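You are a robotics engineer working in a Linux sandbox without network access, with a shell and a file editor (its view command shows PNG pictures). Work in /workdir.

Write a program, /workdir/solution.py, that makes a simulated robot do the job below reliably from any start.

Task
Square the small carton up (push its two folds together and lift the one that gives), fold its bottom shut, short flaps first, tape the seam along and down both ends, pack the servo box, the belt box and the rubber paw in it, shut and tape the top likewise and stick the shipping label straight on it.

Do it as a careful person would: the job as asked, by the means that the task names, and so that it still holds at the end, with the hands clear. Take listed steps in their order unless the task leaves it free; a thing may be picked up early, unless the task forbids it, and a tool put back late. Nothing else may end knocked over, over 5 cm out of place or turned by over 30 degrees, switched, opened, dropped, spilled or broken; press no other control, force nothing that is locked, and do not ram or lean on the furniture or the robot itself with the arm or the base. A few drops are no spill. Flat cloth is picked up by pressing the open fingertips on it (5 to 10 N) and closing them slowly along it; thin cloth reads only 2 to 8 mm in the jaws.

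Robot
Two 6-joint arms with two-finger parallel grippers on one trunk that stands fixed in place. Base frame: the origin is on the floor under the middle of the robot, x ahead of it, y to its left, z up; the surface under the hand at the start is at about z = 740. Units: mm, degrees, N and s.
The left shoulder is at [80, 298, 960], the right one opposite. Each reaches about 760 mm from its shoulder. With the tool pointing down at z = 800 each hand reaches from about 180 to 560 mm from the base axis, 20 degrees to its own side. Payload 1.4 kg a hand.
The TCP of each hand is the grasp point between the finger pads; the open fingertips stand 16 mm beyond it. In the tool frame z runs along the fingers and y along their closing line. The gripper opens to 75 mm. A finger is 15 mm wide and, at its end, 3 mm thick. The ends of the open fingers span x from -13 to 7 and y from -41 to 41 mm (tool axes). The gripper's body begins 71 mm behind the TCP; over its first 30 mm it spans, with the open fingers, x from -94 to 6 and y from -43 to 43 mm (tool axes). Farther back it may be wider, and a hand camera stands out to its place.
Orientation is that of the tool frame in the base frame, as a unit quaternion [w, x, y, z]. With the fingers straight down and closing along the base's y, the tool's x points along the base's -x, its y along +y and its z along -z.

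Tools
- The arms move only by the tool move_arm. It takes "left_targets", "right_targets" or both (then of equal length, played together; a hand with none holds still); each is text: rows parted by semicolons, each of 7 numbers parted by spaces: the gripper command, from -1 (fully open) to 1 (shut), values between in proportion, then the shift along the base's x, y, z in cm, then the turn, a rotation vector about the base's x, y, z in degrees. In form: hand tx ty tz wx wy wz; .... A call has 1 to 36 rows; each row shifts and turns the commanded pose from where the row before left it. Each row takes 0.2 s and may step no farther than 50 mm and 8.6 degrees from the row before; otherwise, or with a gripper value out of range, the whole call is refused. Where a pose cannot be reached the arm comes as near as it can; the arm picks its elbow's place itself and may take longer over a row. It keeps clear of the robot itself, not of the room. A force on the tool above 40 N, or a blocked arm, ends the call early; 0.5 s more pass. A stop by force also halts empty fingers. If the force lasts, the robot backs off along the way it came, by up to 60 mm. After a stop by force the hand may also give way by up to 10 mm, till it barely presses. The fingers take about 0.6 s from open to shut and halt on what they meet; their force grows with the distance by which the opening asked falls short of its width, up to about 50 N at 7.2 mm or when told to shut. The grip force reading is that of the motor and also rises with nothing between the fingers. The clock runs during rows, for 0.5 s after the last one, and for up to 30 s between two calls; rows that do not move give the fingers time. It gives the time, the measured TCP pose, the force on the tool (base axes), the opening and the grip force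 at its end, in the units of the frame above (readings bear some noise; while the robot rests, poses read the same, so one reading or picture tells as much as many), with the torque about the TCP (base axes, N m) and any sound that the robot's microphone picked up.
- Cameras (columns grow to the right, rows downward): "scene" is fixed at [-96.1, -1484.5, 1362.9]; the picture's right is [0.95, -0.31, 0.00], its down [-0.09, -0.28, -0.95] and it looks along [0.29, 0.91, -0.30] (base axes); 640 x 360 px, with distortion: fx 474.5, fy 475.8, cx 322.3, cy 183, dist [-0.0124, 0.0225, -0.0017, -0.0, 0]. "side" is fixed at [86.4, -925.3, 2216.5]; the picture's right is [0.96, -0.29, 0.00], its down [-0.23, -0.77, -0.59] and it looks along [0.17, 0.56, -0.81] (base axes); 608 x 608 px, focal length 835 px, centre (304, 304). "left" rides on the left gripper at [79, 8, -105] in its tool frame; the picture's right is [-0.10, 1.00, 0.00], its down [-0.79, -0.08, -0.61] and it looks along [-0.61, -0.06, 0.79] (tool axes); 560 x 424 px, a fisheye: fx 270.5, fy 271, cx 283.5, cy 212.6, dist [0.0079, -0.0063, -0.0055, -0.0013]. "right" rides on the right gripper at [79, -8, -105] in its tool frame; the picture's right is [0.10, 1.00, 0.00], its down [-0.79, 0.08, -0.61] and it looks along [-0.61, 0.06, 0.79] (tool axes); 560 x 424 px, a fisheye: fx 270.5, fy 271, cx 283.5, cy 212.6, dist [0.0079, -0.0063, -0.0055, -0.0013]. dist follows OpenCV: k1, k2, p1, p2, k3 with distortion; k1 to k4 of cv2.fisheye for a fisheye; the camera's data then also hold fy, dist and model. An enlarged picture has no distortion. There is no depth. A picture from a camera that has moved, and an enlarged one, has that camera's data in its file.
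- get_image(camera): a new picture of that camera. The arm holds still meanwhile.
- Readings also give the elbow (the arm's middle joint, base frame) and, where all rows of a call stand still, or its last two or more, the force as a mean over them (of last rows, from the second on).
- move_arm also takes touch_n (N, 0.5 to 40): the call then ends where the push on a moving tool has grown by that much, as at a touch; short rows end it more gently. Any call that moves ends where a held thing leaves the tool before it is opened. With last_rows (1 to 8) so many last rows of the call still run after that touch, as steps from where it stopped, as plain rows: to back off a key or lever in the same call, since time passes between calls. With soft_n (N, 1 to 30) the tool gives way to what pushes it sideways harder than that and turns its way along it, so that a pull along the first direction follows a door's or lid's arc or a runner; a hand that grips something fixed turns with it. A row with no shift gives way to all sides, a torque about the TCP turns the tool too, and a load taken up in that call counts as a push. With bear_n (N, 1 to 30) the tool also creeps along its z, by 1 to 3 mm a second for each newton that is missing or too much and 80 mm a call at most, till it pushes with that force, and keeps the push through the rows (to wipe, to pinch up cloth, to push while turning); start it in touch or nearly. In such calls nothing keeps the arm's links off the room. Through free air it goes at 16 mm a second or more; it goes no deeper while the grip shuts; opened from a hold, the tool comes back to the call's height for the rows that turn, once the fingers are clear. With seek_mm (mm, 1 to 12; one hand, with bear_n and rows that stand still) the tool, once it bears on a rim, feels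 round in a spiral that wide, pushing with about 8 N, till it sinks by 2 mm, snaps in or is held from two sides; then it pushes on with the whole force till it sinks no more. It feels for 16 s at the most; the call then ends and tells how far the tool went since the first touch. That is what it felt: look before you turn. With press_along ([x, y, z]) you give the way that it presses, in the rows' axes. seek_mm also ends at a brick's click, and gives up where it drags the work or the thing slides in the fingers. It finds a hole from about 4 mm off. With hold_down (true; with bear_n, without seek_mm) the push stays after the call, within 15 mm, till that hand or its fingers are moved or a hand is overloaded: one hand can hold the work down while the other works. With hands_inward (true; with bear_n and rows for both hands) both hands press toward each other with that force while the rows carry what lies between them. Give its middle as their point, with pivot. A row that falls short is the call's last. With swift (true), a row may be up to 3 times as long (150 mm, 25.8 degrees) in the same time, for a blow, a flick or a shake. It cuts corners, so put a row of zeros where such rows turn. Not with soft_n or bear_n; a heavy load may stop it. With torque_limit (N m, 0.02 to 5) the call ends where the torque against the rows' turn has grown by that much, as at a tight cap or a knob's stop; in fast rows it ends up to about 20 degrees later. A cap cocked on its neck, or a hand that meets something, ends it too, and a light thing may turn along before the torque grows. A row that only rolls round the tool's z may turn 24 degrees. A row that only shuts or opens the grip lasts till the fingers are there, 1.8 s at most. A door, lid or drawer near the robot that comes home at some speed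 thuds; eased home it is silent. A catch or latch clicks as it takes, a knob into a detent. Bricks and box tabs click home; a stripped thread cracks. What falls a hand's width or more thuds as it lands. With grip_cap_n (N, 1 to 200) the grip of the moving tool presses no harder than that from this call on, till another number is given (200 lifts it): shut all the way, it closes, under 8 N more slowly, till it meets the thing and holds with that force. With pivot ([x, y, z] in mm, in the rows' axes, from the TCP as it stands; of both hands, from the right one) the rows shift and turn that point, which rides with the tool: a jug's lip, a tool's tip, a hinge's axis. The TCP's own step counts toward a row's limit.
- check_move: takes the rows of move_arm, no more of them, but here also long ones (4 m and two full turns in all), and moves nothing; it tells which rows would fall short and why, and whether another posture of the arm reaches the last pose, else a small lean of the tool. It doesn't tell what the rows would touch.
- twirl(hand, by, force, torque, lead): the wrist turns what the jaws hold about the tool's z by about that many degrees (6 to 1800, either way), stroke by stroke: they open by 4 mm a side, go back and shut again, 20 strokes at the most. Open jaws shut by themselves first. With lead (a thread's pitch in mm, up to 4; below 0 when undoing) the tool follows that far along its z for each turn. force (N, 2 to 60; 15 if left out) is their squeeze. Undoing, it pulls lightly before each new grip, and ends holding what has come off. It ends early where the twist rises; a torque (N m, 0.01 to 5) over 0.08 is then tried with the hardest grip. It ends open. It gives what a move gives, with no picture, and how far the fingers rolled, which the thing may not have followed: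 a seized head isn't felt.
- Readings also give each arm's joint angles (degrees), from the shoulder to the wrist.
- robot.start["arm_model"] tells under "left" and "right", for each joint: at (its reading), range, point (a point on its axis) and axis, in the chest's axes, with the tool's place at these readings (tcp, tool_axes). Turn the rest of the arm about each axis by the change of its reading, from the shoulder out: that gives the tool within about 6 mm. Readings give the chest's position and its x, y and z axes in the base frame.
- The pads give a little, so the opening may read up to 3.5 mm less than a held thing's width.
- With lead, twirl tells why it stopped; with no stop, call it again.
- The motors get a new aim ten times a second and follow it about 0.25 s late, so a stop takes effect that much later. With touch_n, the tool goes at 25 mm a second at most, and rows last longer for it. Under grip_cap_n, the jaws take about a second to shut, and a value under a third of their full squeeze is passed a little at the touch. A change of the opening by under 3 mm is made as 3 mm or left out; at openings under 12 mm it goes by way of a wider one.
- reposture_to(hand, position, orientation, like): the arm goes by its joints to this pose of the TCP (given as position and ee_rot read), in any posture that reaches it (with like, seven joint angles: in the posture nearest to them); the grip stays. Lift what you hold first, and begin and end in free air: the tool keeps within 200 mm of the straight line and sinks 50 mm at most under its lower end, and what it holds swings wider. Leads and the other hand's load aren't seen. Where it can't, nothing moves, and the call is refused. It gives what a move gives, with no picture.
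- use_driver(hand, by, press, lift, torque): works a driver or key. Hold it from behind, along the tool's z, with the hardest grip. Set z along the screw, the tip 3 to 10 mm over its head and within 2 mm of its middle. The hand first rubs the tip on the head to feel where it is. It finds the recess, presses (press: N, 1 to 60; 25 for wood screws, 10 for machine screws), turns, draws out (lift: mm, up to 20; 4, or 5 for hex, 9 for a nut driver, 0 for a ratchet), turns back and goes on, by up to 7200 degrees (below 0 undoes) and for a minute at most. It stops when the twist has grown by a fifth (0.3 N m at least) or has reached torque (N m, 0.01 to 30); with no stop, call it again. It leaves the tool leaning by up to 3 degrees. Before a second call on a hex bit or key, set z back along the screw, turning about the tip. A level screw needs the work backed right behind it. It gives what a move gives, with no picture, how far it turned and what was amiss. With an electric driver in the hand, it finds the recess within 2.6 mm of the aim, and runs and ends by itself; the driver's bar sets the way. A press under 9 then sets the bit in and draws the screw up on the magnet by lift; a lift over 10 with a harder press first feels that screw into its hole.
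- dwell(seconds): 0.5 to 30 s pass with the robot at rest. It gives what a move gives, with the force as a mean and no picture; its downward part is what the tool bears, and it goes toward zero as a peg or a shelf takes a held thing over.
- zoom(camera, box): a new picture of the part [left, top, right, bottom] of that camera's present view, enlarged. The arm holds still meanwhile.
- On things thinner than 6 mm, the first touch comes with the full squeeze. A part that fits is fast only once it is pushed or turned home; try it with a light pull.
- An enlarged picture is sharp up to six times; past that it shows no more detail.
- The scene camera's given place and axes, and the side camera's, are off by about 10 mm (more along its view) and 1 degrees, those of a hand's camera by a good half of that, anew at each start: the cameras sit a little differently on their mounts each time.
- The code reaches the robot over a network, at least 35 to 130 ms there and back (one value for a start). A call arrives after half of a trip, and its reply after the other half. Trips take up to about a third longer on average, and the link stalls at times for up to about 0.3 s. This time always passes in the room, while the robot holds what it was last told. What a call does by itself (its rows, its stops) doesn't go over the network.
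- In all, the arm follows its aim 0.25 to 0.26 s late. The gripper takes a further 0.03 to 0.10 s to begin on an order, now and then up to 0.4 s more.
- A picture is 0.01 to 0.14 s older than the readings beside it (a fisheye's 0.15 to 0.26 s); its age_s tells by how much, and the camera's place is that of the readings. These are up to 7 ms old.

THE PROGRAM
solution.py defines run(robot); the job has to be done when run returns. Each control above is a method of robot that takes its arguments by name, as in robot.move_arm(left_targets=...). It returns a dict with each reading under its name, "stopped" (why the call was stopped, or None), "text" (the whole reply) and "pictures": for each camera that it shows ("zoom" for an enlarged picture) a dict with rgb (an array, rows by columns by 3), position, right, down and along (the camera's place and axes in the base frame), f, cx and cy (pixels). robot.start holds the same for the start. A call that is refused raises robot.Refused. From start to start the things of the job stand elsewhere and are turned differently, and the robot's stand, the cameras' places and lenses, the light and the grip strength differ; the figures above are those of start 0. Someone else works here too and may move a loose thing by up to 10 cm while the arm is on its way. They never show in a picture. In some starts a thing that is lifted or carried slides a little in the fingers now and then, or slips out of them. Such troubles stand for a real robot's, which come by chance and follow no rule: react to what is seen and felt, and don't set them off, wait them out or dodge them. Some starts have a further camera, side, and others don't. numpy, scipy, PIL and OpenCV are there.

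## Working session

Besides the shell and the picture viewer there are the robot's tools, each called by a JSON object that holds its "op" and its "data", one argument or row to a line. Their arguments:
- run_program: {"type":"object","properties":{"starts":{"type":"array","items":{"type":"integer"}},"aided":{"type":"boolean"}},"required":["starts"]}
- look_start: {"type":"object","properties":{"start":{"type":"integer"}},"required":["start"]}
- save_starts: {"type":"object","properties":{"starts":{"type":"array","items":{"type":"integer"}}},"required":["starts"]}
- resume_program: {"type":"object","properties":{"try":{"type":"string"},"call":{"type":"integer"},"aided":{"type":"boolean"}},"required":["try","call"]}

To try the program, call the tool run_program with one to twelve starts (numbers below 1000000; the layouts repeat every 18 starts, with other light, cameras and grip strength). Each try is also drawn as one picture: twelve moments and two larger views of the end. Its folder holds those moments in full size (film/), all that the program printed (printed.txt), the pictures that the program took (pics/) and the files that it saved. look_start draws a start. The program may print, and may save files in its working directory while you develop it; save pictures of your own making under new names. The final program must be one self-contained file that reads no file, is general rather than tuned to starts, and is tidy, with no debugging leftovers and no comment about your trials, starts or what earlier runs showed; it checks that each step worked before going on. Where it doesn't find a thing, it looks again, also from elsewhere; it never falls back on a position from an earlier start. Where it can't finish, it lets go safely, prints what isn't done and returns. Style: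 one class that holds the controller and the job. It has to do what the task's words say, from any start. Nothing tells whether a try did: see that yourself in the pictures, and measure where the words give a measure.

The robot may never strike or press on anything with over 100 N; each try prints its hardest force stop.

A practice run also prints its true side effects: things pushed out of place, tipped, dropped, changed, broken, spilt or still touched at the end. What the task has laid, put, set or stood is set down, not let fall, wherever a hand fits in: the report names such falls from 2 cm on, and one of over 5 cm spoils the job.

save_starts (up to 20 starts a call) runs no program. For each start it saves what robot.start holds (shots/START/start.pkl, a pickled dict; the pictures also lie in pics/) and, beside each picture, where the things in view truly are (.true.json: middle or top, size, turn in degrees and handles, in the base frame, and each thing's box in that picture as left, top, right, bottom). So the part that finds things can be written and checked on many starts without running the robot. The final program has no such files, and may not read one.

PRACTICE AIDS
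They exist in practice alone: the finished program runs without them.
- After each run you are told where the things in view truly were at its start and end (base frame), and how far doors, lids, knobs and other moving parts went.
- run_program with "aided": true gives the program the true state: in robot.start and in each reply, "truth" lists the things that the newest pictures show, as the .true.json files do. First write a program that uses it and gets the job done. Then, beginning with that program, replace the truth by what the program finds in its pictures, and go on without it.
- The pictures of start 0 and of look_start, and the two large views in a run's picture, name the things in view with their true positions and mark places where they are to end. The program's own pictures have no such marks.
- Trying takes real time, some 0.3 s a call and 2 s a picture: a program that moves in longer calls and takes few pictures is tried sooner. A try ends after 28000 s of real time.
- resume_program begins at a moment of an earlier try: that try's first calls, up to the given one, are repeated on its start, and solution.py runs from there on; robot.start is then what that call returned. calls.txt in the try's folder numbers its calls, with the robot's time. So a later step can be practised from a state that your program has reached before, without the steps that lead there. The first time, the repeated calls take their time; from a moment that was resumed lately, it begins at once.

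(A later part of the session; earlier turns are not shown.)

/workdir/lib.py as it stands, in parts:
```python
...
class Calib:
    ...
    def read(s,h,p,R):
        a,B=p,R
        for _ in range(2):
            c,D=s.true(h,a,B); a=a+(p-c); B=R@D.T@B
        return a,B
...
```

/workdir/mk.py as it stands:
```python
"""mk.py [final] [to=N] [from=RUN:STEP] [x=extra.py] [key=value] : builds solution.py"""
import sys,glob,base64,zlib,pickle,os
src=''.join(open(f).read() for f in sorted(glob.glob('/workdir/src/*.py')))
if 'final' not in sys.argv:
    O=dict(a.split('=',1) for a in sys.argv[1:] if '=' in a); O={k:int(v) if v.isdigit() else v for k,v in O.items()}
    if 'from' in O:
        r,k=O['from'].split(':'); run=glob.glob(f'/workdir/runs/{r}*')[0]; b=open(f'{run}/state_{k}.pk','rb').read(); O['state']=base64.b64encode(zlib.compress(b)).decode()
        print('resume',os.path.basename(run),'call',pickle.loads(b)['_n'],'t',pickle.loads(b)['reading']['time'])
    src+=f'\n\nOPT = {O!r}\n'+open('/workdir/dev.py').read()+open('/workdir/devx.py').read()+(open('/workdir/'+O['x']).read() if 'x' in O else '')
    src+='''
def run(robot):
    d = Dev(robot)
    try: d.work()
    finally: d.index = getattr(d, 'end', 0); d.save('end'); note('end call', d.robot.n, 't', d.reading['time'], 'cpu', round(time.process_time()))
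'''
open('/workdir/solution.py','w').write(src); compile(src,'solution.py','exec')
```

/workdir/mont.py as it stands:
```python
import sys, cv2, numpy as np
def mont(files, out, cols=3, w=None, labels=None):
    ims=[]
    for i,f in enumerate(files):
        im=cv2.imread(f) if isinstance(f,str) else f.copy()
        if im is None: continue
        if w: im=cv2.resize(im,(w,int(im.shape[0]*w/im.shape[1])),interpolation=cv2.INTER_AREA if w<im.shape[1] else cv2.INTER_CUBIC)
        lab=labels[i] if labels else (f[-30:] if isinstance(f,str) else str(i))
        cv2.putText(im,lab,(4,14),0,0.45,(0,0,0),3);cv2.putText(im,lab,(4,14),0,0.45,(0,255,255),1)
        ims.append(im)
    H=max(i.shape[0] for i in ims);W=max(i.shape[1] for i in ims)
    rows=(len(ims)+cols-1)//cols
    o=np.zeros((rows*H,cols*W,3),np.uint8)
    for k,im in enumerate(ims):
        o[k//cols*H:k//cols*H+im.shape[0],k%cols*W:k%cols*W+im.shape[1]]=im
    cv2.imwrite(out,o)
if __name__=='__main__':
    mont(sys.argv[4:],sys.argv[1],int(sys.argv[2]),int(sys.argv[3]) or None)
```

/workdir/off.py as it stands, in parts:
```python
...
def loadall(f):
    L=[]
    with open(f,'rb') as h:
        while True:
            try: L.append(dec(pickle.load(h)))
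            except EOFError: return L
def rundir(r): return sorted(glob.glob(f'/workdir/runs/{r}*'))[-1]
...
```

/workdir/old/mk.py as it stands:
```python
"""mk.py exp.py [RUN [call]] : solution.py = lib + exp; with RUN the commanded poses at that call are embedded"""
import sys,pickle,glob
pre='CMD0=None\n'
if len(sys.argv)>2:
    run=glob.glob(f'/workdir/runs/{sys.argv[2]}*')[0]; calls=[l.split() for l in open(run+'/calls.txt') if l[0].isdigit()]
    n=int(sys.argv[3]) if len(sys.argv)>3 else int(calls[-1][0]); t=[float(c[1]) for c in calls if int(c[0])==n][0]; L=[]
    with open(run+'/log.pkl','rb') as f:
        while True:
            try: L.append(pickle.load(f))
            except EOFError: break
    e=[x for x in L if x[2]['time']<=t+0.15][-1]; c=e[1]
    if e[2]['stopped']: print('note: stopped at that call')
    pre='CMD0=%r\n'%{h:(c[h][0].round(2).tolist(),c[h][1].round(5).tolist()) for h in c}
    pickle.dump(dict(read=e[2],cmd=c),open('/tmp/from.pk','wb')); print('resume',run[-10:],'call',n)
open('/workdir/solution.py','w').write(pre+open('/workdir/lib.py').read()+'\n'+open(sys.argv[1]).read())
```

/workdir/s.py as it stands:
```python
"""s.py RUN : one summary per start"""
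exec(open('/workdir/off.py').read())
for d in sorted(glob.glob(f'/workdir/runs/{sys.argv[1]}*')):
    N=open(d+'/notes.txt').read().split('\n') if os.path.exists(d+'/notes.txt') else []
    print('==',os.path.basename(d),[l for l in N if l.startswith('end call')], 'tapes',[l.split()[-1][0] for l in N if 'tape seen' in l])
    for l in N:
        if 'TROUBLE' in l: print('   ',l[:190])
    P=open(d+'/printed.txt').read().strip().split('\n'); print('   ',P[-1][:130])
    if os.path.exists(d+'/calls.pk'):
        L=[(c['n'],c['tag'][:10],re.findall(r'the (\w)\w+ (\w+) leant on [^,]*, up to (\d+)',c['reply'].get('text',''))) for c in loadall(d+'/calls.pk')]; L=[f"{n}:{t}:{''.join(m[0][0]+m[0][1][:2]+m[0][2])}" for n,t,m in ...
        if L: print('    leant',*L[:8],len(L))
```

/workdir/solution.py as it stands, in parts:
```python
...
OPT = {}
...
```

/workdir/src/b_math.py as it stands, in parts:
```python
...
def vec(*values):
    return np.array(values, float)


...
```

{"op": "run_program", "data": {
  "starts": [130,136,140,141,142,143],
  "aided": true
}}

```text
start 130: the program ran to its end; ended at 1886 s after 898 calls; force stops 0; side effects: none; picture: runs/098_start130/film.png
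truly, at the start (base frame, mm): small carton middle [509.0, 43.0, 742.0], turned -93.0 degrees; servo box middle [435.0, 254.0, 764.0], turned 94.0 degrees; small carton inside top [467.0, 45.0, 818.0], turned -93.0 degrees; belt box middle [352.0, 304.0, 761.0], turned 89.0 degrees; rubber paw middle [431.0, 357.0, 764.0], turned -89.0 degrees; shipping label middle [585.0, 303.0, 815.0], turned -91.0 degrees; small carton front bottom flap middle [423.0, 48.0, 742.0], turned to 0.0 degrees (shut 90.0, open 0.0); small carton back bottom flap middle [415.0, -102.0, 751.0], turned to 0.0 degrees (shut 90.0, open 0.0); small carton left bottom flap middle [429.0, 83.0, 748.0], turned to 0.0 degrees (shut 90.0, open 0.0); small carton right bottom flap middle [418.0, -137.0, 744.0], turned to -0.0 degrees (shut 90.0, open 0.0); top tool chest drawer middle [-50.0, 717.0, 872.0], slid to 0.0 (shut 0.0, open 375.0); small carton left wall middle [511.0, 78.0, 748.0], turned to 2.0 degrees (shut 90.0, open 0.0); small carton back wall middle [502.0, -106.0, 751.0], turned to 178.0 degrees (shut 90.0, open 0.0); small carton right wall middle [500.0, -142.0, 744.0], turned to 2.0 degrees (shut 90.0, open 0.0); shop rag middle [133.0, 872.0, 961.0], its own corners [[244.0, 758.0, 961.0], [249.0, 976.0, 961.0], [29.0, 982.0, 961.0], [24.0, 764.0, 961.0]], 100% lying open; second tool chest drawer middle [-50.0, 717.0, 779.0], slid to 0.0 (shut 0.0, open 375.0)
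truly, at the end (base frame, mm): small carton middle [486.0, 10.0, 790.0], turned -43.0 degrees; servo box middle [417.0, -67.0, 759.0], turned -40.0 degrees; small carton inside top [433.0, -46.0, 748.0], turned -43.0 degrees; belt box middle [457.0, -21.0, 760.0], turned -44.0 degrees; rubber paw middle [419.0, -64.0, 792.0], turned -73.0 degrees; shipping label middle [416.0, -70.0, 840.0], turned -132.0 degrees; small carton front top flap middle [459.0, -18.0, 838.0], turned to 90.5 degrees (shut 90.0, open 0.0); small carton back top flap middle [411.0, -79.0, 838.0], turned to 90.3 degrees (shut 90.0, open 0.0); small carton left top flap middle [382.0, 3.0, 828.0], turned to 99.4 degrees (shut 90.0, open 0.0); small carton right top flap middle [488.0, -101.0, 828.0], turned to 99.7 degrees (shut 90.0, open 0.0); small carton left wall middle [354.0, 28.0, 790.0], turned to 87.4 degrees (shut 90.0, open 0.0); small carton back wall middle [385.0, -107.0, 790.0], turned to 92.6 degrees (shut 90.0, open 0.0); red tape gun middle [541.0, -361.0, 769.0], turned 10.0 degrees; small carton right wall middle [517.0, -125.0, 790.0], turned to 87.4 degrees (shut 90.0, open 0.0); small carton left bottom flap middle [383.0, 3.0, 745.0], turned to 89.7 degrees (shut 90.0, open 0.0); small carton front bottom flap middle [459.0, -18.0, 742.0], turned to 90.0 degrees (shut 90.0, open 0.0)
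truly, parts that move: small carton front bottom flap turns from 90 (shut) to 0 (open) degrees: 0 at the start, -20.5 to 90.6 on the way, 90 at the end; small carton back bottom flap turns from 90 (shut) to 0 (open) degrees: 0 at the start, -14.5 to 90.6 on the way, 90 at the end; small carton left bottom flap turns from 90 (shut) to 0 (open) degrees: 0 at the start, 0 to 169.1 on the way, 89.7 at the end; small carton right bottom flap turns from 90 (shut) to 0 (open) degrees: -0 at the start, -2.2 to 171.7 on the way, 89.7 at the end; top tool chest drawer slides from 0 (shut) to 375 (open) mm: 0 at the start, 0 to 0 on the way, 0 at the end; small carton left wall turns from 90 (shut) to 0 (open) degrees: 2 at the start, 2 to 135 on the way, 87.4 at the end; small carton back wall turns from 90 (shut) to 0 (open) degrees: 178 at the start, 45 to 178 on the way, 92.6 at the end; small carton right wall turns from 90 (shut) to 0 (open) degrees: 2 at the start, 2 to 135 on the way, 87.4 at the end
The carton is packed, taped and labelled.

start 136: the program ran to its end; ended at 1749 s after 859 calls; force stops 0; side effects: none; picture: runs/098_start136/film.png
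truly, at the start (base frame, mm): small carton middle [418.0, -88.0, 742.0], turned -109.0 degrees; servo box middle [379.0, 203.0, 764.0], turned -173.0 degrees; small carton inside top [378.0, -75.0, 818.0], turned -109.0 degrees; belt box middle [332.0, 118.0, 761.0], turned -178.0 degrees; rubber paw middle [275.0, 194.0, 764.0], turned 4.0 degrees; shipping label middle [532.0, 199.0, 815.0], turned -113.0 degrees; order board middle [329.0, 161.0, 744.0], turned -176.0 degrees; small carton front bottom flap middle [336.0, -61.0, 742.0], turned to 0.0 degrees (shut 90.0, open 0.0); small carton left bottom flap middle [351.0, -29.0, 748.0], turned to 0.0 degrees (shut 90.0, open 0.0); small carton back bottom flap middle [289.0, -203.0, 751.0], turned to 0.0 degrees (shut 90.0, open 0.0); small carton left wall middle [430.0, -55.0, 748.0], turned to 2.0 degrees (shut 90.0, open 0.0); small carton right bottom flap middle [281.0, -237.0, 744.0], turned to -0.0 degrees (shut 90.0, open 0.0); label feeder middle [556.0, 189.0, 777.0], turned -113.0 degrees; small carton back wall middle [371.0, -230.0, 751.0], turned to 178.0 degrees (shut 90.0, open 0.0); small carton right wall middle [360.0, -264.0, 744.0], turned to 2.0 degrees (shut 90.0, open 0.0); small carton left top flap middle [508.0, -81.0, 748.0], turned to 0.0 degrees (shut 90.0, open 0.0)
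truly, at the end (base frame, mm): small carton middle [483.0, -41.0, 790.0], turned -47.0 degrees; servo box middle [430.0, -131.0, 762.0], turned -45.0 degrees; small carton inside top [427.0, -93.0, 748.0], turned -47.0 degrees; belt box middle [466.0, -73.0, 759.0], turned -50.0 degrees; rubber paw middle [424.0, -110.0, 793.0], turned 94.0 degrees; shipping label middle [409.0, -118.0, 840.0], turned -136.0 degrees; small carton left top flap middle [380.0, -40.0, 828.0], turned to 98.9 degrees (shut 90.0, open 0.0); small carton front top flap middle [455.0, -67.0, 838.0], turned to 90.4 degrees (shut 90.0, open 0.0); small carton back top flap middle [403.0, -124.0, 838.0], turned to 90.3 degrees (shut 90.0, open 0.0); small carton left wall middle [353.0, -13.0, 790.0], turned to 87.4 degrees (shut 90.0, open 0.0); small carton right top flap middle [478.0, -151.0, 829.0], turned to 97.2 degrees (shut 90.0, open 0.0); red tape gun middle [435.0, -453.0, 769.0], turned 14.0 degrees; small carton back wall middle [375.0, -150.0, 790.0], turned to 92.6 degrees (shut 90.0, open 0.0); small carton left bottom flap middle [380.0, -40.0, 749.0], turned to 94.4 degrees (shut 90.0, open 0.0); small carton front bottom flap middle [455.0, -67.0, 742.0], turned to 90.0 degrees (shut 90.0, open 0.0); small carton back bottom flap middle [403.0, -124.0, 742.0], turned to 90.0 degrees (shut 90.0, open 0.0)
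truly, parts that move: small carton front bottom flap turns from 90 (shut) to 0 (open) degrees: 0 at the start, -20.4 to 90.6 on the way, 90 at the end; small carton left bottom flap turns from 90 (shut) to 0 (open) degrees: 0 at the start, 0 to 170 on the way, 94.4 at the end; small carton back bottom flap turns from 90 (shut) to 0 (open) degrees: 0 at the start, -14.9 to 90.6 on the way, 90 at the end; small carton left wall turns from 90 (shut) to 0 (open) degrees: 2 at the start, 2 to 135.1 on the way, 87.4 at the end; small carton right bottom flap turns from 90 (shut) to 0 (open) degrees: -0 at the start, -2.9 to 170.2 on the way, 89.7 at the end; small carton back wall turns from 90 (shut) to 0 (open) degrees: 178 at the start, 45 to 178 on the way, 92.6 at the end; small carton right wall turns from 90 (shut) to 0 (open) degrees: 2 at the start, 2 to 135.1 on the way, 87.4 at the end; small carton left top flap turns from 90 (shut) to 0 (open) degrees: 0 at the start, 0 to 170.1 on the way, 98.9 at the end
The carton is packed, taped and labelled.

start 140: the program ran to its end; ended at 1895 s after 874 calls; force stops 0; side effects: none; picture: runs/098_start140/film.png
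truly, at the start (base frame, mm): small carton middle [509.0, -70.0, 742.0], turned -68.0 degrees; servo box middle [378.0, 270.0, 764.0], turned -83.0 degrees; small carton inside top [470.0, -86.0, 818.0], turned -68.0 degrees; belt box middle [464.0, 225.0, 761.0], turned -88.0 degrees; rubber paw middle [388.0, 167.0, 764.0], turned 94.0 degrees; shipping label middle [567.0, 206.0, 815.0], turned -92.0 degrees; order board middle [420.0, 221.0, 744.0], turned -86.0 degrees; small carton left bottom flap middle [419.0, -69.0, 748.0], turned to 0.0 degrees (shut 90.0, open 0.0); small carton front bottom flap middle [429.0, -102.0, 742.0], turned to 0.0 degrees (shut 90.0, open 0.0); label feeder middle [593.0, 205.0, 777.0], turned -92.0 degrees; small carton left wall middle [495.0, -37.0, 748.0], turned to 2.0 degrees (shut 90.0, open 0.0); small carton back bottom flap middle [485.0, -241.0, 751.0], turned to 0.0 degrees (shut 90.0, open 0.0); small carton right bottom flap middle [502.0, -272.0, 744.0], turned to -0.0 degrees (shut 90.0, open 0.0); small carton left top flap middle [571.0, -6.0, 748.0], turned to 0.0 degrees (shut 90.0, open 0.0); small carton back wall middle [565.0, -208.0, 751.0], turned to 178.0 degrees (shut 90.0, open 0.0); small carton front top flap middle [588.0, -37.0, 742.0], turned to 0.0 degrees (shut 90.0, open 0.0)
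truly, at the end (base frame, mm): small carton middle [498.0, -15.0, 790.0], turned -46.0 degrees; servo box middle [424.0, -87.0, 759.0], turned 137.0 degrees; small carton inside top [443.0, -68.0, 748.0], turned -46.0 degrees; belt box middle [471.0, -43.0, 760.0], turned 128.0 degrees; rubber paw middle [425.0, -83.0, 792.0], turned 169.0 degrees; shipping label middle [423.0, -91.0, 840.0], turned -134.0 degrees; small carton left top flap middle [395.0, -16.0, 828.0], turned to 99.4 degrees (shut 90.0, open 0.0); small carton front top flap middle [471.0, -41.0, 838.0], turned to 90.5 degrees (shut 90.0, open 0.0); small carton back top flap middle [420.0, -100.0, 838.0], turned to 90.2 degrees (shut 90.0, open 0.0); small carton left wall middle [367.0, 10.0, 790.0], turned to 87.4 degrees (shut 90.0, open 0.0); small carton right top flap middle [496.0, -125.0, 828.0], turned to 98.6 degrees (shut 90.0, open 0.0); small carton back wall middle [392.0, -126.0, 790.0], turned to 92.6 degrees (shut 90.0, open 0.0); red tape gun middle [523.0, -417.0, 769.0], turned -9.0 degrees; small carton left bottom flap middle [395.0, -17.0, 745.0], turned to 89.7 degrees (shut 90.0, open 0.0); small carton front bottom flap middle [471.0, -41.0, 742.0], turned to 90.0 degrees (shut 90.0, open 0.0); small carton back bottom flap middle [420.0, -100.0, 742.0], turned to 90.0 degrees (shut 90.0, open 0.0)
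truly, parts that move: small carton left bottom flap turns from 90 (shut) to 0 (open) degrees: 0 at the start, 0 to 169.1 on the way, 89.7 at the end; small carton front bottom flap turns from 90 (shut) to 0 (open) degrees: 0 at the start, -19.9 to 90.6 on the way, 90 at the end; small carton left wall turns from 90 (shut) to 0 (open) degrees: 2 at the start, 2 to 135 on the way, 87.4 at the end; small carton back bottom flap turns from 90 (shut) to 0 (open) degrees: 0 at the start, -13.9 to 90.6 on the way, 90 at the end; small carton right bottom flap turns from 90 (shut) to 0 (open) degrees: -0 at the start, -3 to 169.5 on the way, 89.7 at the end; small carton left top flap turns from 90 (shut) to 0 (open) degrees: 0 at the start, 0 to 169 on the way, 99.4 at the end; small carton back wall turns from 90 (shut) to 0 (open) degrees: 178 at the start, 45 to 178 on the way, 92.6 at the end; small carton front top flap turns from 90 (shut) to 0 (open) degrees: 0 at the start, -15.5 to 90.6 on the way, 90.5 at the end
Trouble: the tape gun has slid in the jaws.
The carton is packed, taped and labelled.

start 141: the program ran to its end; ended at 1711 s after 844 calls; force stops 0; side effects: none; picture: runs/098_start141/film.png
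truly, at the start (base frame, mm): small carton middle [447.0, -85.0, 742.0], turned -97.0 degrees; servo box middle [377.0, 294.0, 764.0], turned -86.0 degrees; small carton inside top [406.0, -80.0, 818.0], turned -97.0 degrees; belt box middle [460.0, 244.0, 761.0], turned -91.0 degrees; rubber paw middle [381.0, 190.0, 764.0], turned 91.0 degrees; shipping label middle [586.0, 211.0, 815.0], turned -72.0 degrees; small carton left bottom flap middle [370.0, -40.0, 748.0], turned to 0.0 degrees (shut 90.0, open 0.0); order board middle [416.0, 243.0, 744.0], turned -89.0 degrees; small carton front bottom flap middle [362.0, -75.0, 742.0], turned to 0.0 degrees (shut 90.0, open 0.0); small carton left wall middle [452.0, -50.0, 748.0], turned to 2.0 degrees (shut 90.0, open 0.0); small carton back bottom flap middle [343.0, -223.0, 751.0], turned to 0.0 degrees (shut 90.0, open 0.0); small carton back wall middle [429.0, -234.0, 751.0], turned to 178.0 degrees (shut 90.0, open 0.0); label feeder middle [610.0, 219.0, 777.0], turned -72.0 degrees; small carton left top flap middle [534.0, -61.0, 748.0], turned to 0.0 degrees (shut 90.0, open 0.0); small carton front top flap middle [533.0, -96.0, 742.0], turned to 0.0 degrees (shut 90.0, open 0.0); small carton back top flap middle [514.0, -245.0, 751.0], turned to 0.0 degrees (shut 90.0, open 0.0)
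truly, at the end (base frame, mm): small carton middle [485.0, -12.0, 790.0], turned -46.0 degrees; servo box middle [413.0, -85.0, 759.0], turned 136.0 degrees; small carton inside top [430.0, -65.0, 748.0], turned -46.0 degrees; belt box middle [457.0, -42.0, 760.0], turned -46.0 degrees; rubber paw middle [413.0, -87.0, 792.0], turned 151.0 degrees; shipping label middle [410.0, -87.0, 840.0], turned -136.0 degrees; small carton front top flap middle [458.0, -38.0, 838.0], turned to 90.4 degrees (shut 90.0, open 0.0); small carton left top flap middle [382.0, -12.0, 828.0], turned to 98.7 degrees (shut 90.0, open 0.0); small carton back top flap middle [406.0, -96.0, 838.0], turned to 90.3 degrees (shut 90.0, open 0.0); small carton right top flap middle [482.0, -122.0, 828.0], turned to 98.8 degrees (shut 90.0, open 0.0); small carton left wall middle [355.0, 14.0, 790.0], turned to 87.4 degrees (shut 90.0, open 0.0); small carton back wall middle [379.0, -122.0, 790.0], turned to 92.6 degrees (shut 90.0, open 0.0); red tape gun middle [465.0, -451.0, 769.0], turned 14.0 degrees; small carton left bottom flap middle [382.0, -13.0, 745.0], turned to 89.7 degrees (shut 90.0, open 0.0); small carton front bottom flap middle [458.0, -38.0, 742.0], turned to 90.0 degrees (shut 90.0, open 0.0); small carton right wall middle [509.0, -148.0, 790.0], turned to 87.4 degrees (shut 90.0, open 0.0)
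truly, parts that move: small carton left bottom flap turns from 90 (shut) to 0 (open) degrees: 0 at the start, 0 to 169.3 on the way, 89.7 at the end; small carton front bottom flap turns from 90 (shut) to 0 (open) degrees: 0 at the start, -20.7 to 90.6 on the way, 90 at the end; small carton left wall turns from 90 (shut) to 0 (open) degrees: 2 at the start, 2 to 135 on the way, 87.4 at the end; small carton back bottom flap turns from 90 (shut) to 0 (open) degrees: 0 at the start, -14.2 to 90.5 on the way, 90 at the end; small carton back wall turns from 90 (shut) to 0 (open) degrees: 178 at the start, 45 to 178 on the way, 92.6 at the end; small carton left top flap turns from 90 (shut) to 0 (open) degrees: 0 at the start, 0 to 169.5 on the way, 98.7 at the end; small carton front top flap turns from 90 (shut) to 0 (open) degrees: 0 at the start, -19.7 to 90.5 on the way, 90.4 at the end; small carton back top flap turns from 90 (shut) to 0 (open) degrees: 0 at the start, -18.5 to 90.6 on the way, 90.3 at the end
Trouble: the left hand comes down on something.
The carton is packed, taped and labelled.

start 142: the program ran to its end; ended at 1778 s after 849 calls; force stops 0; side effects: none; picture: runs/098_start142/film.png
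truly, at the start (base frame, mm): small carton middle [433.0, 27.0, 742.0], turned -89.0 degrees; servo box middle [294.0, 316.0, 764.0], turned 7.0 degrees; small carton inside top [391.0, 26.0, 818.0], turned -89.0 degrees; belt box middle [340.0, 402.0, 761.0], turned 2.0 degrees; rubber paw middle [397.0, 326.0, 764.0], turned -176.0 degrees; shipping label middle [507.0, 309.0, 815.0], turned -87.0 degrees; small carton front bottom flap middle [347.0, 25.0, 742.0], turned to 0.0 degrees (shut 90.0, open 0.0); small carton left bottom flap middle [350.0, 60.0, 748.0], turned to 0.0 degrees (shut 90.0, open 0.0); small carton back bottom flap middle [350.0, -125.0, 751.0], turned to 0.0 degrees (shut 90.0, open 0.0); small carton left wall middle [432.0, 62.0, 748.0], turned to 2.0 degrees (shut 90.0, open 0.0); small carton back wall middle [437.0, -123.0, 751.0], turned to 178.0 degrees (shut 90.0, open 0.0); order board middle [343.0, 358.0, 744.0], turned 4.0 degrees; small carton left top flap middle [514.0, 64.0, 748.0], turned to 0.0 degrees (shut 90.0, open 0.0); small carton front top flap middle [519.0, 29.0, 742.0], turned to 0.0 degrees (shut 90.0, open 0.0); label feeder middle [533.0, 310.0, 777.0], turned -87.0 degrees; small carton back top flap middle [523.0, -121.0, 751.0], turned to 0.0 degrees (shut 90.0, open 0.0)
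truly, at the end (base frame, mm): small carton middle [476.0, -25.0, 790.0], turned -46.0 degrees; servo box middle [405.0, -98.0, 759.0], turned 138.0 degrees; small carton inside top [421.0, -78.0, 748.0], turned -46.0 degrees; belt box middle [449.0, -53.0, 760.0], turned 134.0 degrees; rubber paw middle [416.0, -96.0, 792.0], turned -47.0 degrees; shipping label middle [407.0, -109.0, 840.0], turned -136.0 degrees; small carton left top flap middle [372.0, -27.0, 828.0], turned to 98.8 degrees (shut 90.0, open 0.0); small carton front top flap middle [448.0, -51.0, 838.0], turned to 90.5 degrees (shut 90.0, open 0.0); small carton back top flap middle [398.0, -110.0, 838.0], turned to 90.3 degrees (shut 90.0, open 0.0); small carton left wall middle [345.0, -1.0, 790.0], turned to 87.4 degrees (shut 90.0, open 0.0); small carton right top flap middle [474.0, -135.0, 829.0], turned to 98.2 degrees (shut 90.0, open 0.0); small carton back wall middle [371.0, -137.0, 790.0], turned to 92.6 degrees (shut 90.0, open 0.0); small carton left bottom flap middle [373.0, -27.0, 745.0], turned to 89.7 degrees (shut 90.0, open 0.0); red tape gun middle [412.0, -387.0, 769.0], turned 3.0 degrees; small carton front bottom flap middle [448.0, -51.0, 742.0], turned to 90.0 degrees (shut 90.0, open 0.0); small carton back bottom flap middle [398.0, -110.0, 742.0], turned to 90.0 degrees (shut 90.0, open 0.0)
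truly, parts that move: small carton front bottom flap turns from 90 (shut) to 0 (open) degrees: 0 at the start, -21.5 to 90.6 on the way, 90 at the end; small carton left bottom flap turns from 90 (shut) to 0 (open) degrees: 0 at the start, 0 to 169.7 on the way, 89.7 at the end; small carton back bottom flap turns from 90 (shut) to 0 (open) degrees: 0 at the start, -15 to 90.6 on the way, 90 at the end; small carton left wall turns from 90 (shut) to 0 (open) degrees: 2 at the start, 2 to 135 on the way, 87.4 at the end; small carton back wall turns from 90 (shut) to 0 (open) degrees: 178 at the start, 45 to 178 on the way, 92.6 at the end; small carton left top flap turns from 90 (shut) to 0 (open) degrees: 0 at the start, 0 to 169.6 on the way, 98.8 at the end; small carton front top flap turns from 90 (shut) to 0 (open) degrees: 0 at the start, -17.5 to 90.5 on the way, 90.5 at the end; small carton back top flap turns from 90 (shut) to 0 (open) degrees: 0 at the start, -19.2 to 90.6 on the way, 90.3 at the end
The carton is packed, taped and labelled.

start 143: the program ran to its end; ended at 1784 s after 852 calls; force stops 0; side effects: none; picture: runs/098_start143/film.png
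truly, at the start (base frame, mm): small carton middle [496.0, 32.0, 742.0], turned -106.0 degrees; servo box middle [446.0, 312.0, 764.0], turned 87.0 degrees; small carton inside top [456.0, 43.0, 818.0], turned -106.0 degrees; belt box middle [369.0, 371.0, 761.0], turned 82.0 degrees; rubber paw middle [454.0, 415.0, 764.0], turned -96.0 degrees; shipping label middle [601.0, 333.0, 815.0], turned -114.0 degrees; small carton back bottom flap middle [372.0, -88.0, 751.0], turned to 0.0 degrees (shut 90.0, open 0.0); small carton front bottom flap middle [413.0, 56.0, 742.0], turned to 0.0 degrees (shut 90.0, open 0.0); small carton left bottom flap middle [427.0, 88.0, 748.0], turned to 0.0 degrees (shut 90.0, open 0.0); small carton back wall middle [455.0, -112.0, 751.0], turned to 178.0 degrees (shut 90.0, open 0.0); order board middle [413.0, 367.0, 744.0], turned 84.0 degrees; small carton left wall middle [506.0, 65.0, 748.0], turned to 2.0 degrees (shut 90.0, open 0.0); small carton back top flap middle [538.0, -136.0, 751.0], turned to 0.0 degrees (shut 90.0, open 0.0); small carton front top flap middle [579.0, 8.0, 742.0], turned to 0.0 degrees (shut 90.0, open 0.0); small carton left top flap middle [585.0, 42.0, 748.0], turned to 0.0 degrees (shut 90.0, open 0.0); label feeder middle [624.0, 323.0, 777.0], turned -114.0 degrees
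truly, at the end (base frame, mm): small carton middle [491.0, -6.0, 790.0], turned -44.0 degrees; servo box middle [398.0, -67.0, 762.0], turned 136.0 degrees; small carton inside top [438.0, -62.0, 748.0], turned -44.0 degrees; belt box middle [460.0, -40.0, 760.0], turned 138.0 degrees; rubber paw middle [414.0, -77.0, 793.0], turned -61.0 degrees; shipping label middle [417.0, -84.0, 840.0], turned -135.0 degrees; small carton left top flap middle [385.0, -11.0, 834.0], turned to 90.0 degrees (shut 90.0, open 0.0); small carton front top flap middle [465.0, -34.0, 838.0], turned to 90.3 degrees (shut 90.0, open 0.0); small carton back top flap middle [412.0, -90.0, 838.0], turned to 90.2 degrees (shut 90.0, open 0.0); small carton right top flap middle [492.0, -114.0, 827.0], turned to 100.9 degrees (shut 90.0, open 0.0); small carton left wall middle [357.0, 15.0, 790.0], turned to 89.8 degrees (shut 90.0, open 0.0); small carton back wall middle [385.0, -118.0, 790.0], turned to 90.2 degrees (shut 90.0, open 0.0); red tape gun middle [490.0, -360.0, 769.0], turned 9.0 degrees; small carton left bottom flap middle [385.0, -11.0, 745.0], turned to 89.7 degrees (shut 90.0, open 0.0); small carton right wall middle [519.0, -139.0, 790.0], turned to 89.8 degrees (shut 90.0, open 0.0); small carton front bottom flap middle [465.0, -34.0, 742.0], turned to 90.0 degrees (shut 90.0, open 0.0)
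truly, parts that move: small carton back bottom flap turns from 90 (shut) to 0 (open) degrees: 0 at the start, -12.6 to 90.5 on the way, 90 at the end; small carton front bottom flap turns from 90 (shut) to 0 (open) degrees: 0 at the start, -20.4 to 90.6 on the way, 90 at the end; small carton left bottom flap turns from 90 (shut) to 0 (open) degrees: 0 at the start, 0 to 169.2 on the way, 89.7 at the end; small carton back wall turns from 90 (shut) to 0 (open) degrees: 178 at the start, 45 to 178 on the way, 90.2 at the end; small carton left wall turns from 90 (shut) to 0 (open) degrees: 2 at the start, 2 to 135 on the way, 89.8 at the end; small carton back top flap turns from 90 (shut) to 0 (open) degrees: 0 at the start, -19.7 to 90.6 on the way, 90.2 at the end; small carton front top flap turns from 90 (shut) to 0 (open) degrees: 0 at the start, -17.9 to 90.5 on the way, 90.3 at the end; small carton left top flap turns from 90 (shut) to 0 (open) degrees: 0 at the start, 0 to 135.5 on the way, 90 at the end
The carton is packed, taped and labelled.
```

```bash
cd /workdir && cat > t63.py <<'E'
exec(open('off.py').read())
for run in sys.argv[1:]:
    C=loadall(rundir(run)+'/calls.pk'); out=[]
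    last=None
    for c in C:
        if c['name']=='reposture_to':
            h=c['args']['hand']; r=c['reply']; p=vec(*c['args']['position'])
            out.append(f"{c['n']}{h[0]} {(vec(*last[h+'_position'])-p).round().astype(int)}->{(vec(*r[h+'_position'])-p).round().astype(int)} {r['time']-last['time']:.1f}s {r['stopped']}")
        if 'left_position' in c['reply']: last=c['reply']
    print(run,len(out),'; '.join(out[:14]))
E
python3 t63.py 098_start1{30,36,40,41,42,43}; python3 s.py 098 | cut -c1-250; grep -h TROUBLE runs/098*/notes.txt | cut -c1-200
```

```text
098_start130 13 77l [-2  1 -9]->[-1  0 -7] 0.8s None; 106l [-2 -2 -7]->[-1 -1 -7] 0.9s None; 122l [ 1  0 -8]->[ 0  0 -7] 0.9s None; 138r [ 0 -3 -8]->[ 0 -2 -6] 0.8s None; 165l [ 1 -5 -5]->[ 0 -3 -3] 0.9s None; 262l [ 2 -2 -8]->[ 1 -2 -7] 0.9s None; 304l [ 2  0 -8]->[ 2  0 -7] 0.9s None; 325r [ 4  1 -6]->[ 1  0 -5] 0.8s None; 709r [-3  0 -7]->[-1  0 -1] 0.9s None; 728l [ 0 -4 -7]->[ 1 -2 -6] 0.9s None; 807r [-1 -3 -7]->[-1  0 -2] 0.9s None; 875l [ 3 -3 -6]->[ 2 -1 -5] 0.9s None; 896r [ 0 -2 -7]->[-1  0 -7] 0.9s None
098_start136 5 92l [-1  0 -9]->[-1  0 -6] 0.8s None; 150l [ 2 -2 -8]->[ 1 -1 -6] 0.8s None; 547r [ 2 -2 -8]->[ 1 -1 -4] 0.8s None; 691l [ 2  3 -6]->[ 0  1 -5] 0.8s None; 769r [-1  5 -7]->[-1  1 -2] 0.9s None
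098_start140 8 119l [ 0  0 -7]->[ 0  0 -7] 0.9s None; 277l [ 5  0 -6]->[ 3  0 -3] 0.8s None; 318r [-1 -7 -3]->[ 0 -1 -4] 0.9s None; 443l [-1  1 -8]->[ 0  0 -5] 1.0s None; 563r [ 0 -3 -8]->[ 1 -2 -3] 0.8s None; 607l [ 0  0 -8]->[ 0  0 -5] 0.9s None; 706l [ 1  1 -7]->[ 1  1 -6] 0.9s None; 850l [ 1  0 -9]->[ 1  0 -6] 0.9s None
098_start141 8 76l [ 2 -4 -6]->[ 2 -2 -4] 0.8s None; 133l [ 4  2 -7]->[ 2  1 -5] 0.8s None; 358r [-6 -4 -3]->[-2 -2 -4] 0.8s None; 464l [ 0 -4 -6]->[ 0 -1 -6] 0.7s None; 660l [-1 -2 -8]->[ 0 -1 -5] 0.8s None; 680l [ 2  1 -8]->[ 1  0 -3] 0.8s None; 682r [ 2  1 -9]->[ 0  0 -6] 0.8s None; 842r [-2  0 -8]->[-1  0 -4] 0.8s None
098_start142 2 292l [ 5  1 -6]->[ 3  0 -4] 0.8s None; 481r [-2 -3 -7]->[ 0 -2  0] 0.8s None
098_start143 3 75l [-1  0 -7]->[-1  0 -7] 0.9s None; 367r [ 2 -5 -7]->[ 0 -1 -4] 0.9s None; 592l [-1 -3 -9]->[ 1  0 -7] 0.8s None
== 098_start130 ['end call 898 t 1883.6 cpu 121'] tapes ['T', 'T']
    The carton is packed, taped and labelled.
== 098_start136 ['end call 859 t 1747.3 cpu 139'] tapes ['T', 'T']
    The carton is packed, taped and labelled.
== 098_start140 ['end call 874 t 1892.0 cpu 164'] tapes ['F', 'T', 'T']
    306   TROUBLE the tape gun has slid in the jaws ['run_tape', 'gun_in_hand', 'gun_in_hand']
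    The carton is packed, taped and labelled.
== 098_start141 ['end call 844 t 1708.4 cpu 143'] tapes ['T', 'T']
    480   TROUBLE the left hand comes down on something ['put_in', 'take_item', 'lower']
    The carton is packed, taped and labelled.
== 098_start142 ['end call 849 t 1775.0 cpu 175'] tapes ['T', 'T']
    The carton is packed, taped and labelled.
    leant 475:pack the s:lfo4 1
== 098_start143 ['end call 852 t 1781.1 cpu 163'] tapes ['T', 'T']
    The carton is packed, taped and labelled.
306   TROUBLE the tape gun has slid in the jaws ['run_tape', 'gun_in_hand', 'gun_in_hand']
480   TROUBLE the left hand comes down on something ['put_in', 'take_item', 'lower']
```

```bash
cd /workdir && sed -n '/== 12/,/== 13/p' runs/098_start141/notes.txt | cut -c1-200; sed -n '/^47[0-9] \|^48[0-9] /p' runs/098_start141/moves.txt | cut -c1-150; echo; sed -n '/== 12/,/== 16/p' runs/098_start143/notes.txt | cut -c1-200
```

```text
== 12 pack the servo box, the belt box and the rubber paw call 439 t 908.7 cpu 88
441   spot label True 578 211 815 20.0 (114, 76, 0) ([586.0, 211.0, 815.0], -72.0, 0)
444   spot servo box True 369 292 748 -84.0 (62, 44, 32) ([377.0, 294.0, 764.0], -86.0, 0)
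449   spot servo box True 371 294 748 -87.0 (62, 44, 32) ([377.0, 294.0, 764.0], -86.0, 0)
465   spot servo box True 363 -34 745 51.0 (62, 44, 32) ([367.0, -34.0, 760.0], 50.0, 0)
469   carton 0.27 guess 385 -56 -133 92 1 1 2 2 fit 382 -50 -132 92 1 0 1 -2 true 387 -51 -132 93 0 -1 1 -1 z 790 3.8s
472   spot belt box True 450 242 748 -90.0 (90, 40, 26) ([460.0, 244.0, 761.0], -91.0, 0)
476   spot belt box True 453 240 748 87.0 (90, 40, 26) ([460.0, 244.0, 761.0], -91.0, 0)
480   TROUBLE the left hand comes down on something ['put_in', 'take_item', 'lower']
485   spot belt box False False ([422.0, 290.0, 761.0], -89.0, 0)
487   spot belt box True 414 284 748 -87.0 (90, 40, 26) ([422.0, 290.0, 761.0], -89.0, 0)
491   spot belt box True 416 288 748 -87.0 (90, 40, 26) ([422.0, 290.0, 761.0], -89.0, 0)
506   spot belt box True 410 -75 748 48.0 (90, 40, 26) ([413.0, -74.0, 761.0], -132.0, 1)
510   carton 0.25 guess 382 -50 -132 92 1 0 1 -2 fit 379 -50 -131 93 -0 0 2 -3 true 386 -50 -132 93 0 -1 1 -1 z 790 8.1s
513   spot rubber paw True 373 189 748 45.0 (44, 44, 33) ([381.0, 190.0, 764.0], 91.0, 0)
517   spot rubber paw True 375 189 748 -63.0 (44, 44, 33) ([381.0, 190.0, 764.0], 91.0, 0)
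533   spot rubber paw True 359 -33 776 0.0 (44, 44, 33) ([363.0, -32.0, 792.0], 66.0, 0)
537   carton 0.26 guess 379 -50 -131 93 -0 0 2 -3 fit 377 -48 -131 92 1 1 2 -3 true 386 -49 -132 93 0 -1 1 -1 z 790 3.6s
538 s12 wall 87 b 91 90 90 90 t 0 -1 -1 1 [445.0, -98.0, 790.0] -132.0 90
== 13 turn the carton to shut its top call 538 t 1098.0 cpu 108
474 take_item | l at 451 224 869 miss -1 -0 -7 lag -1 -0 -6 0 0 0 F 0 0 1 w 61.2 
475 take_item | l at 450 224 861 miss 0 -0 1 lag -0 -1 -5 0 0 0 F -2 -0 0 w 61.2 
477 take_item | l at 455 223 814 miss -3 -1 -0 lag -3 -2 -5 0 1 -0 F 0 0 0 w 61.2 
478 take_item | l at 453 222 813 miss -0 1 1 lag -3 -1 -5 -0 1 -1 F 2 1 1 w 61.2 
479 lower | l at 451 223 782 miss 1 -1 -0 lag -3 -1 -5 -0 1 -1 F 0 -0 3 w 61.2 
480 lower | l at 451 218 781 miss 1 5 -9 lag -2 1 -9 -0 1 -1 F -2 1 6 w 61.2 
482 withdraw | l at 449 219 864 miss 3 1 8 lag 0 0 0 0 0 0 F 1 -0 -1 w 74.9 
489 take_item | l at 418 265 868 miss -3 1 -6 lag -2 1 -4 0 0 -0 F -0 1 1 w 61.2 

== 12 pack the servo box, the belt box and the rubber paw call 444 t 956.7 cpu 105
446   spot label False False ([601.0, 333.0, 815.0], -114.0, 0)
448   spot label True 609 321 815 -25.0 (114, 76, 0) ([601.0, 333.0, 815.0], -114.0, 0)
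451   spot servo box True 455 303 748 87.0 (62, 44, 32) ([446.0, 312.0, 764.0], 87.0, 0)
455   spot servo box True 456 303 748 87.0 (62, 44, 32) ([446.0, 312.0, 764.0], 87.0, 0)
471   spot servo box True 393 -14 745 48.0 (62, 44, 32) ([387.0, -9.0, 764.0], 47.0, 7)
475   carton 0.29 guess 395 -53 -134 92 1 2 2 1 fit 391 -48 -132 92 -0 1 2 -2 true 388 -45 -132 93 -0 0 1 -2 z 790 3.9s
478   spot belt box True 377 363 748 81.0 (90, 40, 26) ([369.0, 371.0, 761.0], 82.0, 0)
482   spot belt box True 380 365 748 81.0 (90, 40, 26) ([369.0, 371.0, 761.0], 82.0, 0)
497   spot belt box True 419 -71 748 48.0 (90, 40, 26) ([413.0, -66.0, 763.0], 47.0, 4)
501   carton 0.27 guess 391 -48 -132 92 -0 1 2 -2 fit 390 -49 -132 92 -1 1 2 -2 true 388 -45 -132 93 -0 0 1 -2 z 790 3.1s
504   spot rubber paw False False ([454.0, 415.0, 764.0], -96.0, 0)
506   spot rubber paw True 463 407 748 15.0 (44, 44, 33) ([454.0, 415.0, 764.0], -96.0, 0)
510   spot rubber paw True 466 408 748 -60.0 (44, 44, 33) ([454.0, 415.0, 764.0], -96.0, 0)
526   spot rubber paw True 379 -25 776 -36.0 (44, 44, 33) ([373.0, -20.0, 794.0], -152.0, 5)
530   carton 0.27 guess 390 -49 -132 92 -1 1 2 -2 fit 390 -47 -132 92 -0 1 2 -2 true 388 -43 -132 93 -0 0 1 -2 z 790 3.8s
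531 s12 wall 87 b 90 94 90 90 t 0 0 -2 1 [447.0, -92.0, 790.0] -132.0 90
== 13 turn the carton to shut its top call 531 t 1124.0 cpu 121
544   carton 0.24 guess 440 -70 -40 92 -0 1 2 -2 fit 444 -67 -42 93 0 1 2 -3 true 441 -60 -41 93 -0 0 1 -1 z 790 8.3s
545 s13 wall 87 b 90 94 90 90 t 0 0 -1 1 [489.0, 0.0, 790.0] -41.0 90
== 14 fold the short flaps of the top call 545 t 1150.7 cpu 129
574   carton 0.29 guess 444 -67 -42 93 48 1 -5 -5 fit 438 -70 -47 93 52 2 -6 -6 true 434 -64 -47 93 50 1 -7 -5 z 790 4.0s
595   carton 0.29 guess 438 -70 -47 93 52 48 -6 -6 fit 434 -68 -49 93 52 46 -6 -6 true 431 -63 -48 93 50 46 -7 -5 z 790 3.0s
625   carton 0.31 guess 434 -68 -49 93 98 98 -6 -6 fit 430 -65 -49 93 93 106 -6 -6 true 428 -60 -48 93 82 102 -7 -5 z 790 3.5s
626 s14 wall 87 b 90 90 90 90 t 82 102 -5 -7 [483.0, -6.0, 790.0] -48.0 90
== 15 fold the long flaps of the top call 626 t 1313.3 cpu 141
642   carton 0.32 guess 440 -70 -36 93 93 106 -6 -6 fit 440 -68 -35 93 88 107 -6 -6 true 437 -61 -34 93 82 101 -7 -5 z 790 3.5s
665   carton 0.33 guess 440 -68 -35 93 88 107 -6 48 fit 440 -69 -33 90 86 105 3 50 true 437 -63 -32 90 87 101 2 50 z 790 2.1s
686   carton 0.36 guess 440 -69 -33 90 86 105 48 50 fit 442 -69 -32 90 86 104 51 50 true 438 -64 -32 90 87 101 50 50 z 790 2.2s
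687 s15 wall 90 b 90 90 90 90 t 87 101 50 50 [478.0, 1.0, 790.0] -32.0 90
== 16 tape the top call 687 t 1428.8 cpu 150
```

```bash
cd /workdir && cp -r src old/src_098 && python3 mk.py final && grep -c "OPT\|pickle\|truth" solution.py; wc -l solution.py; python3 -m pyflakes solution.py 2>&1 | head
```

```text
0
2149 solution.py
python3.13: No module named pyflakes
```

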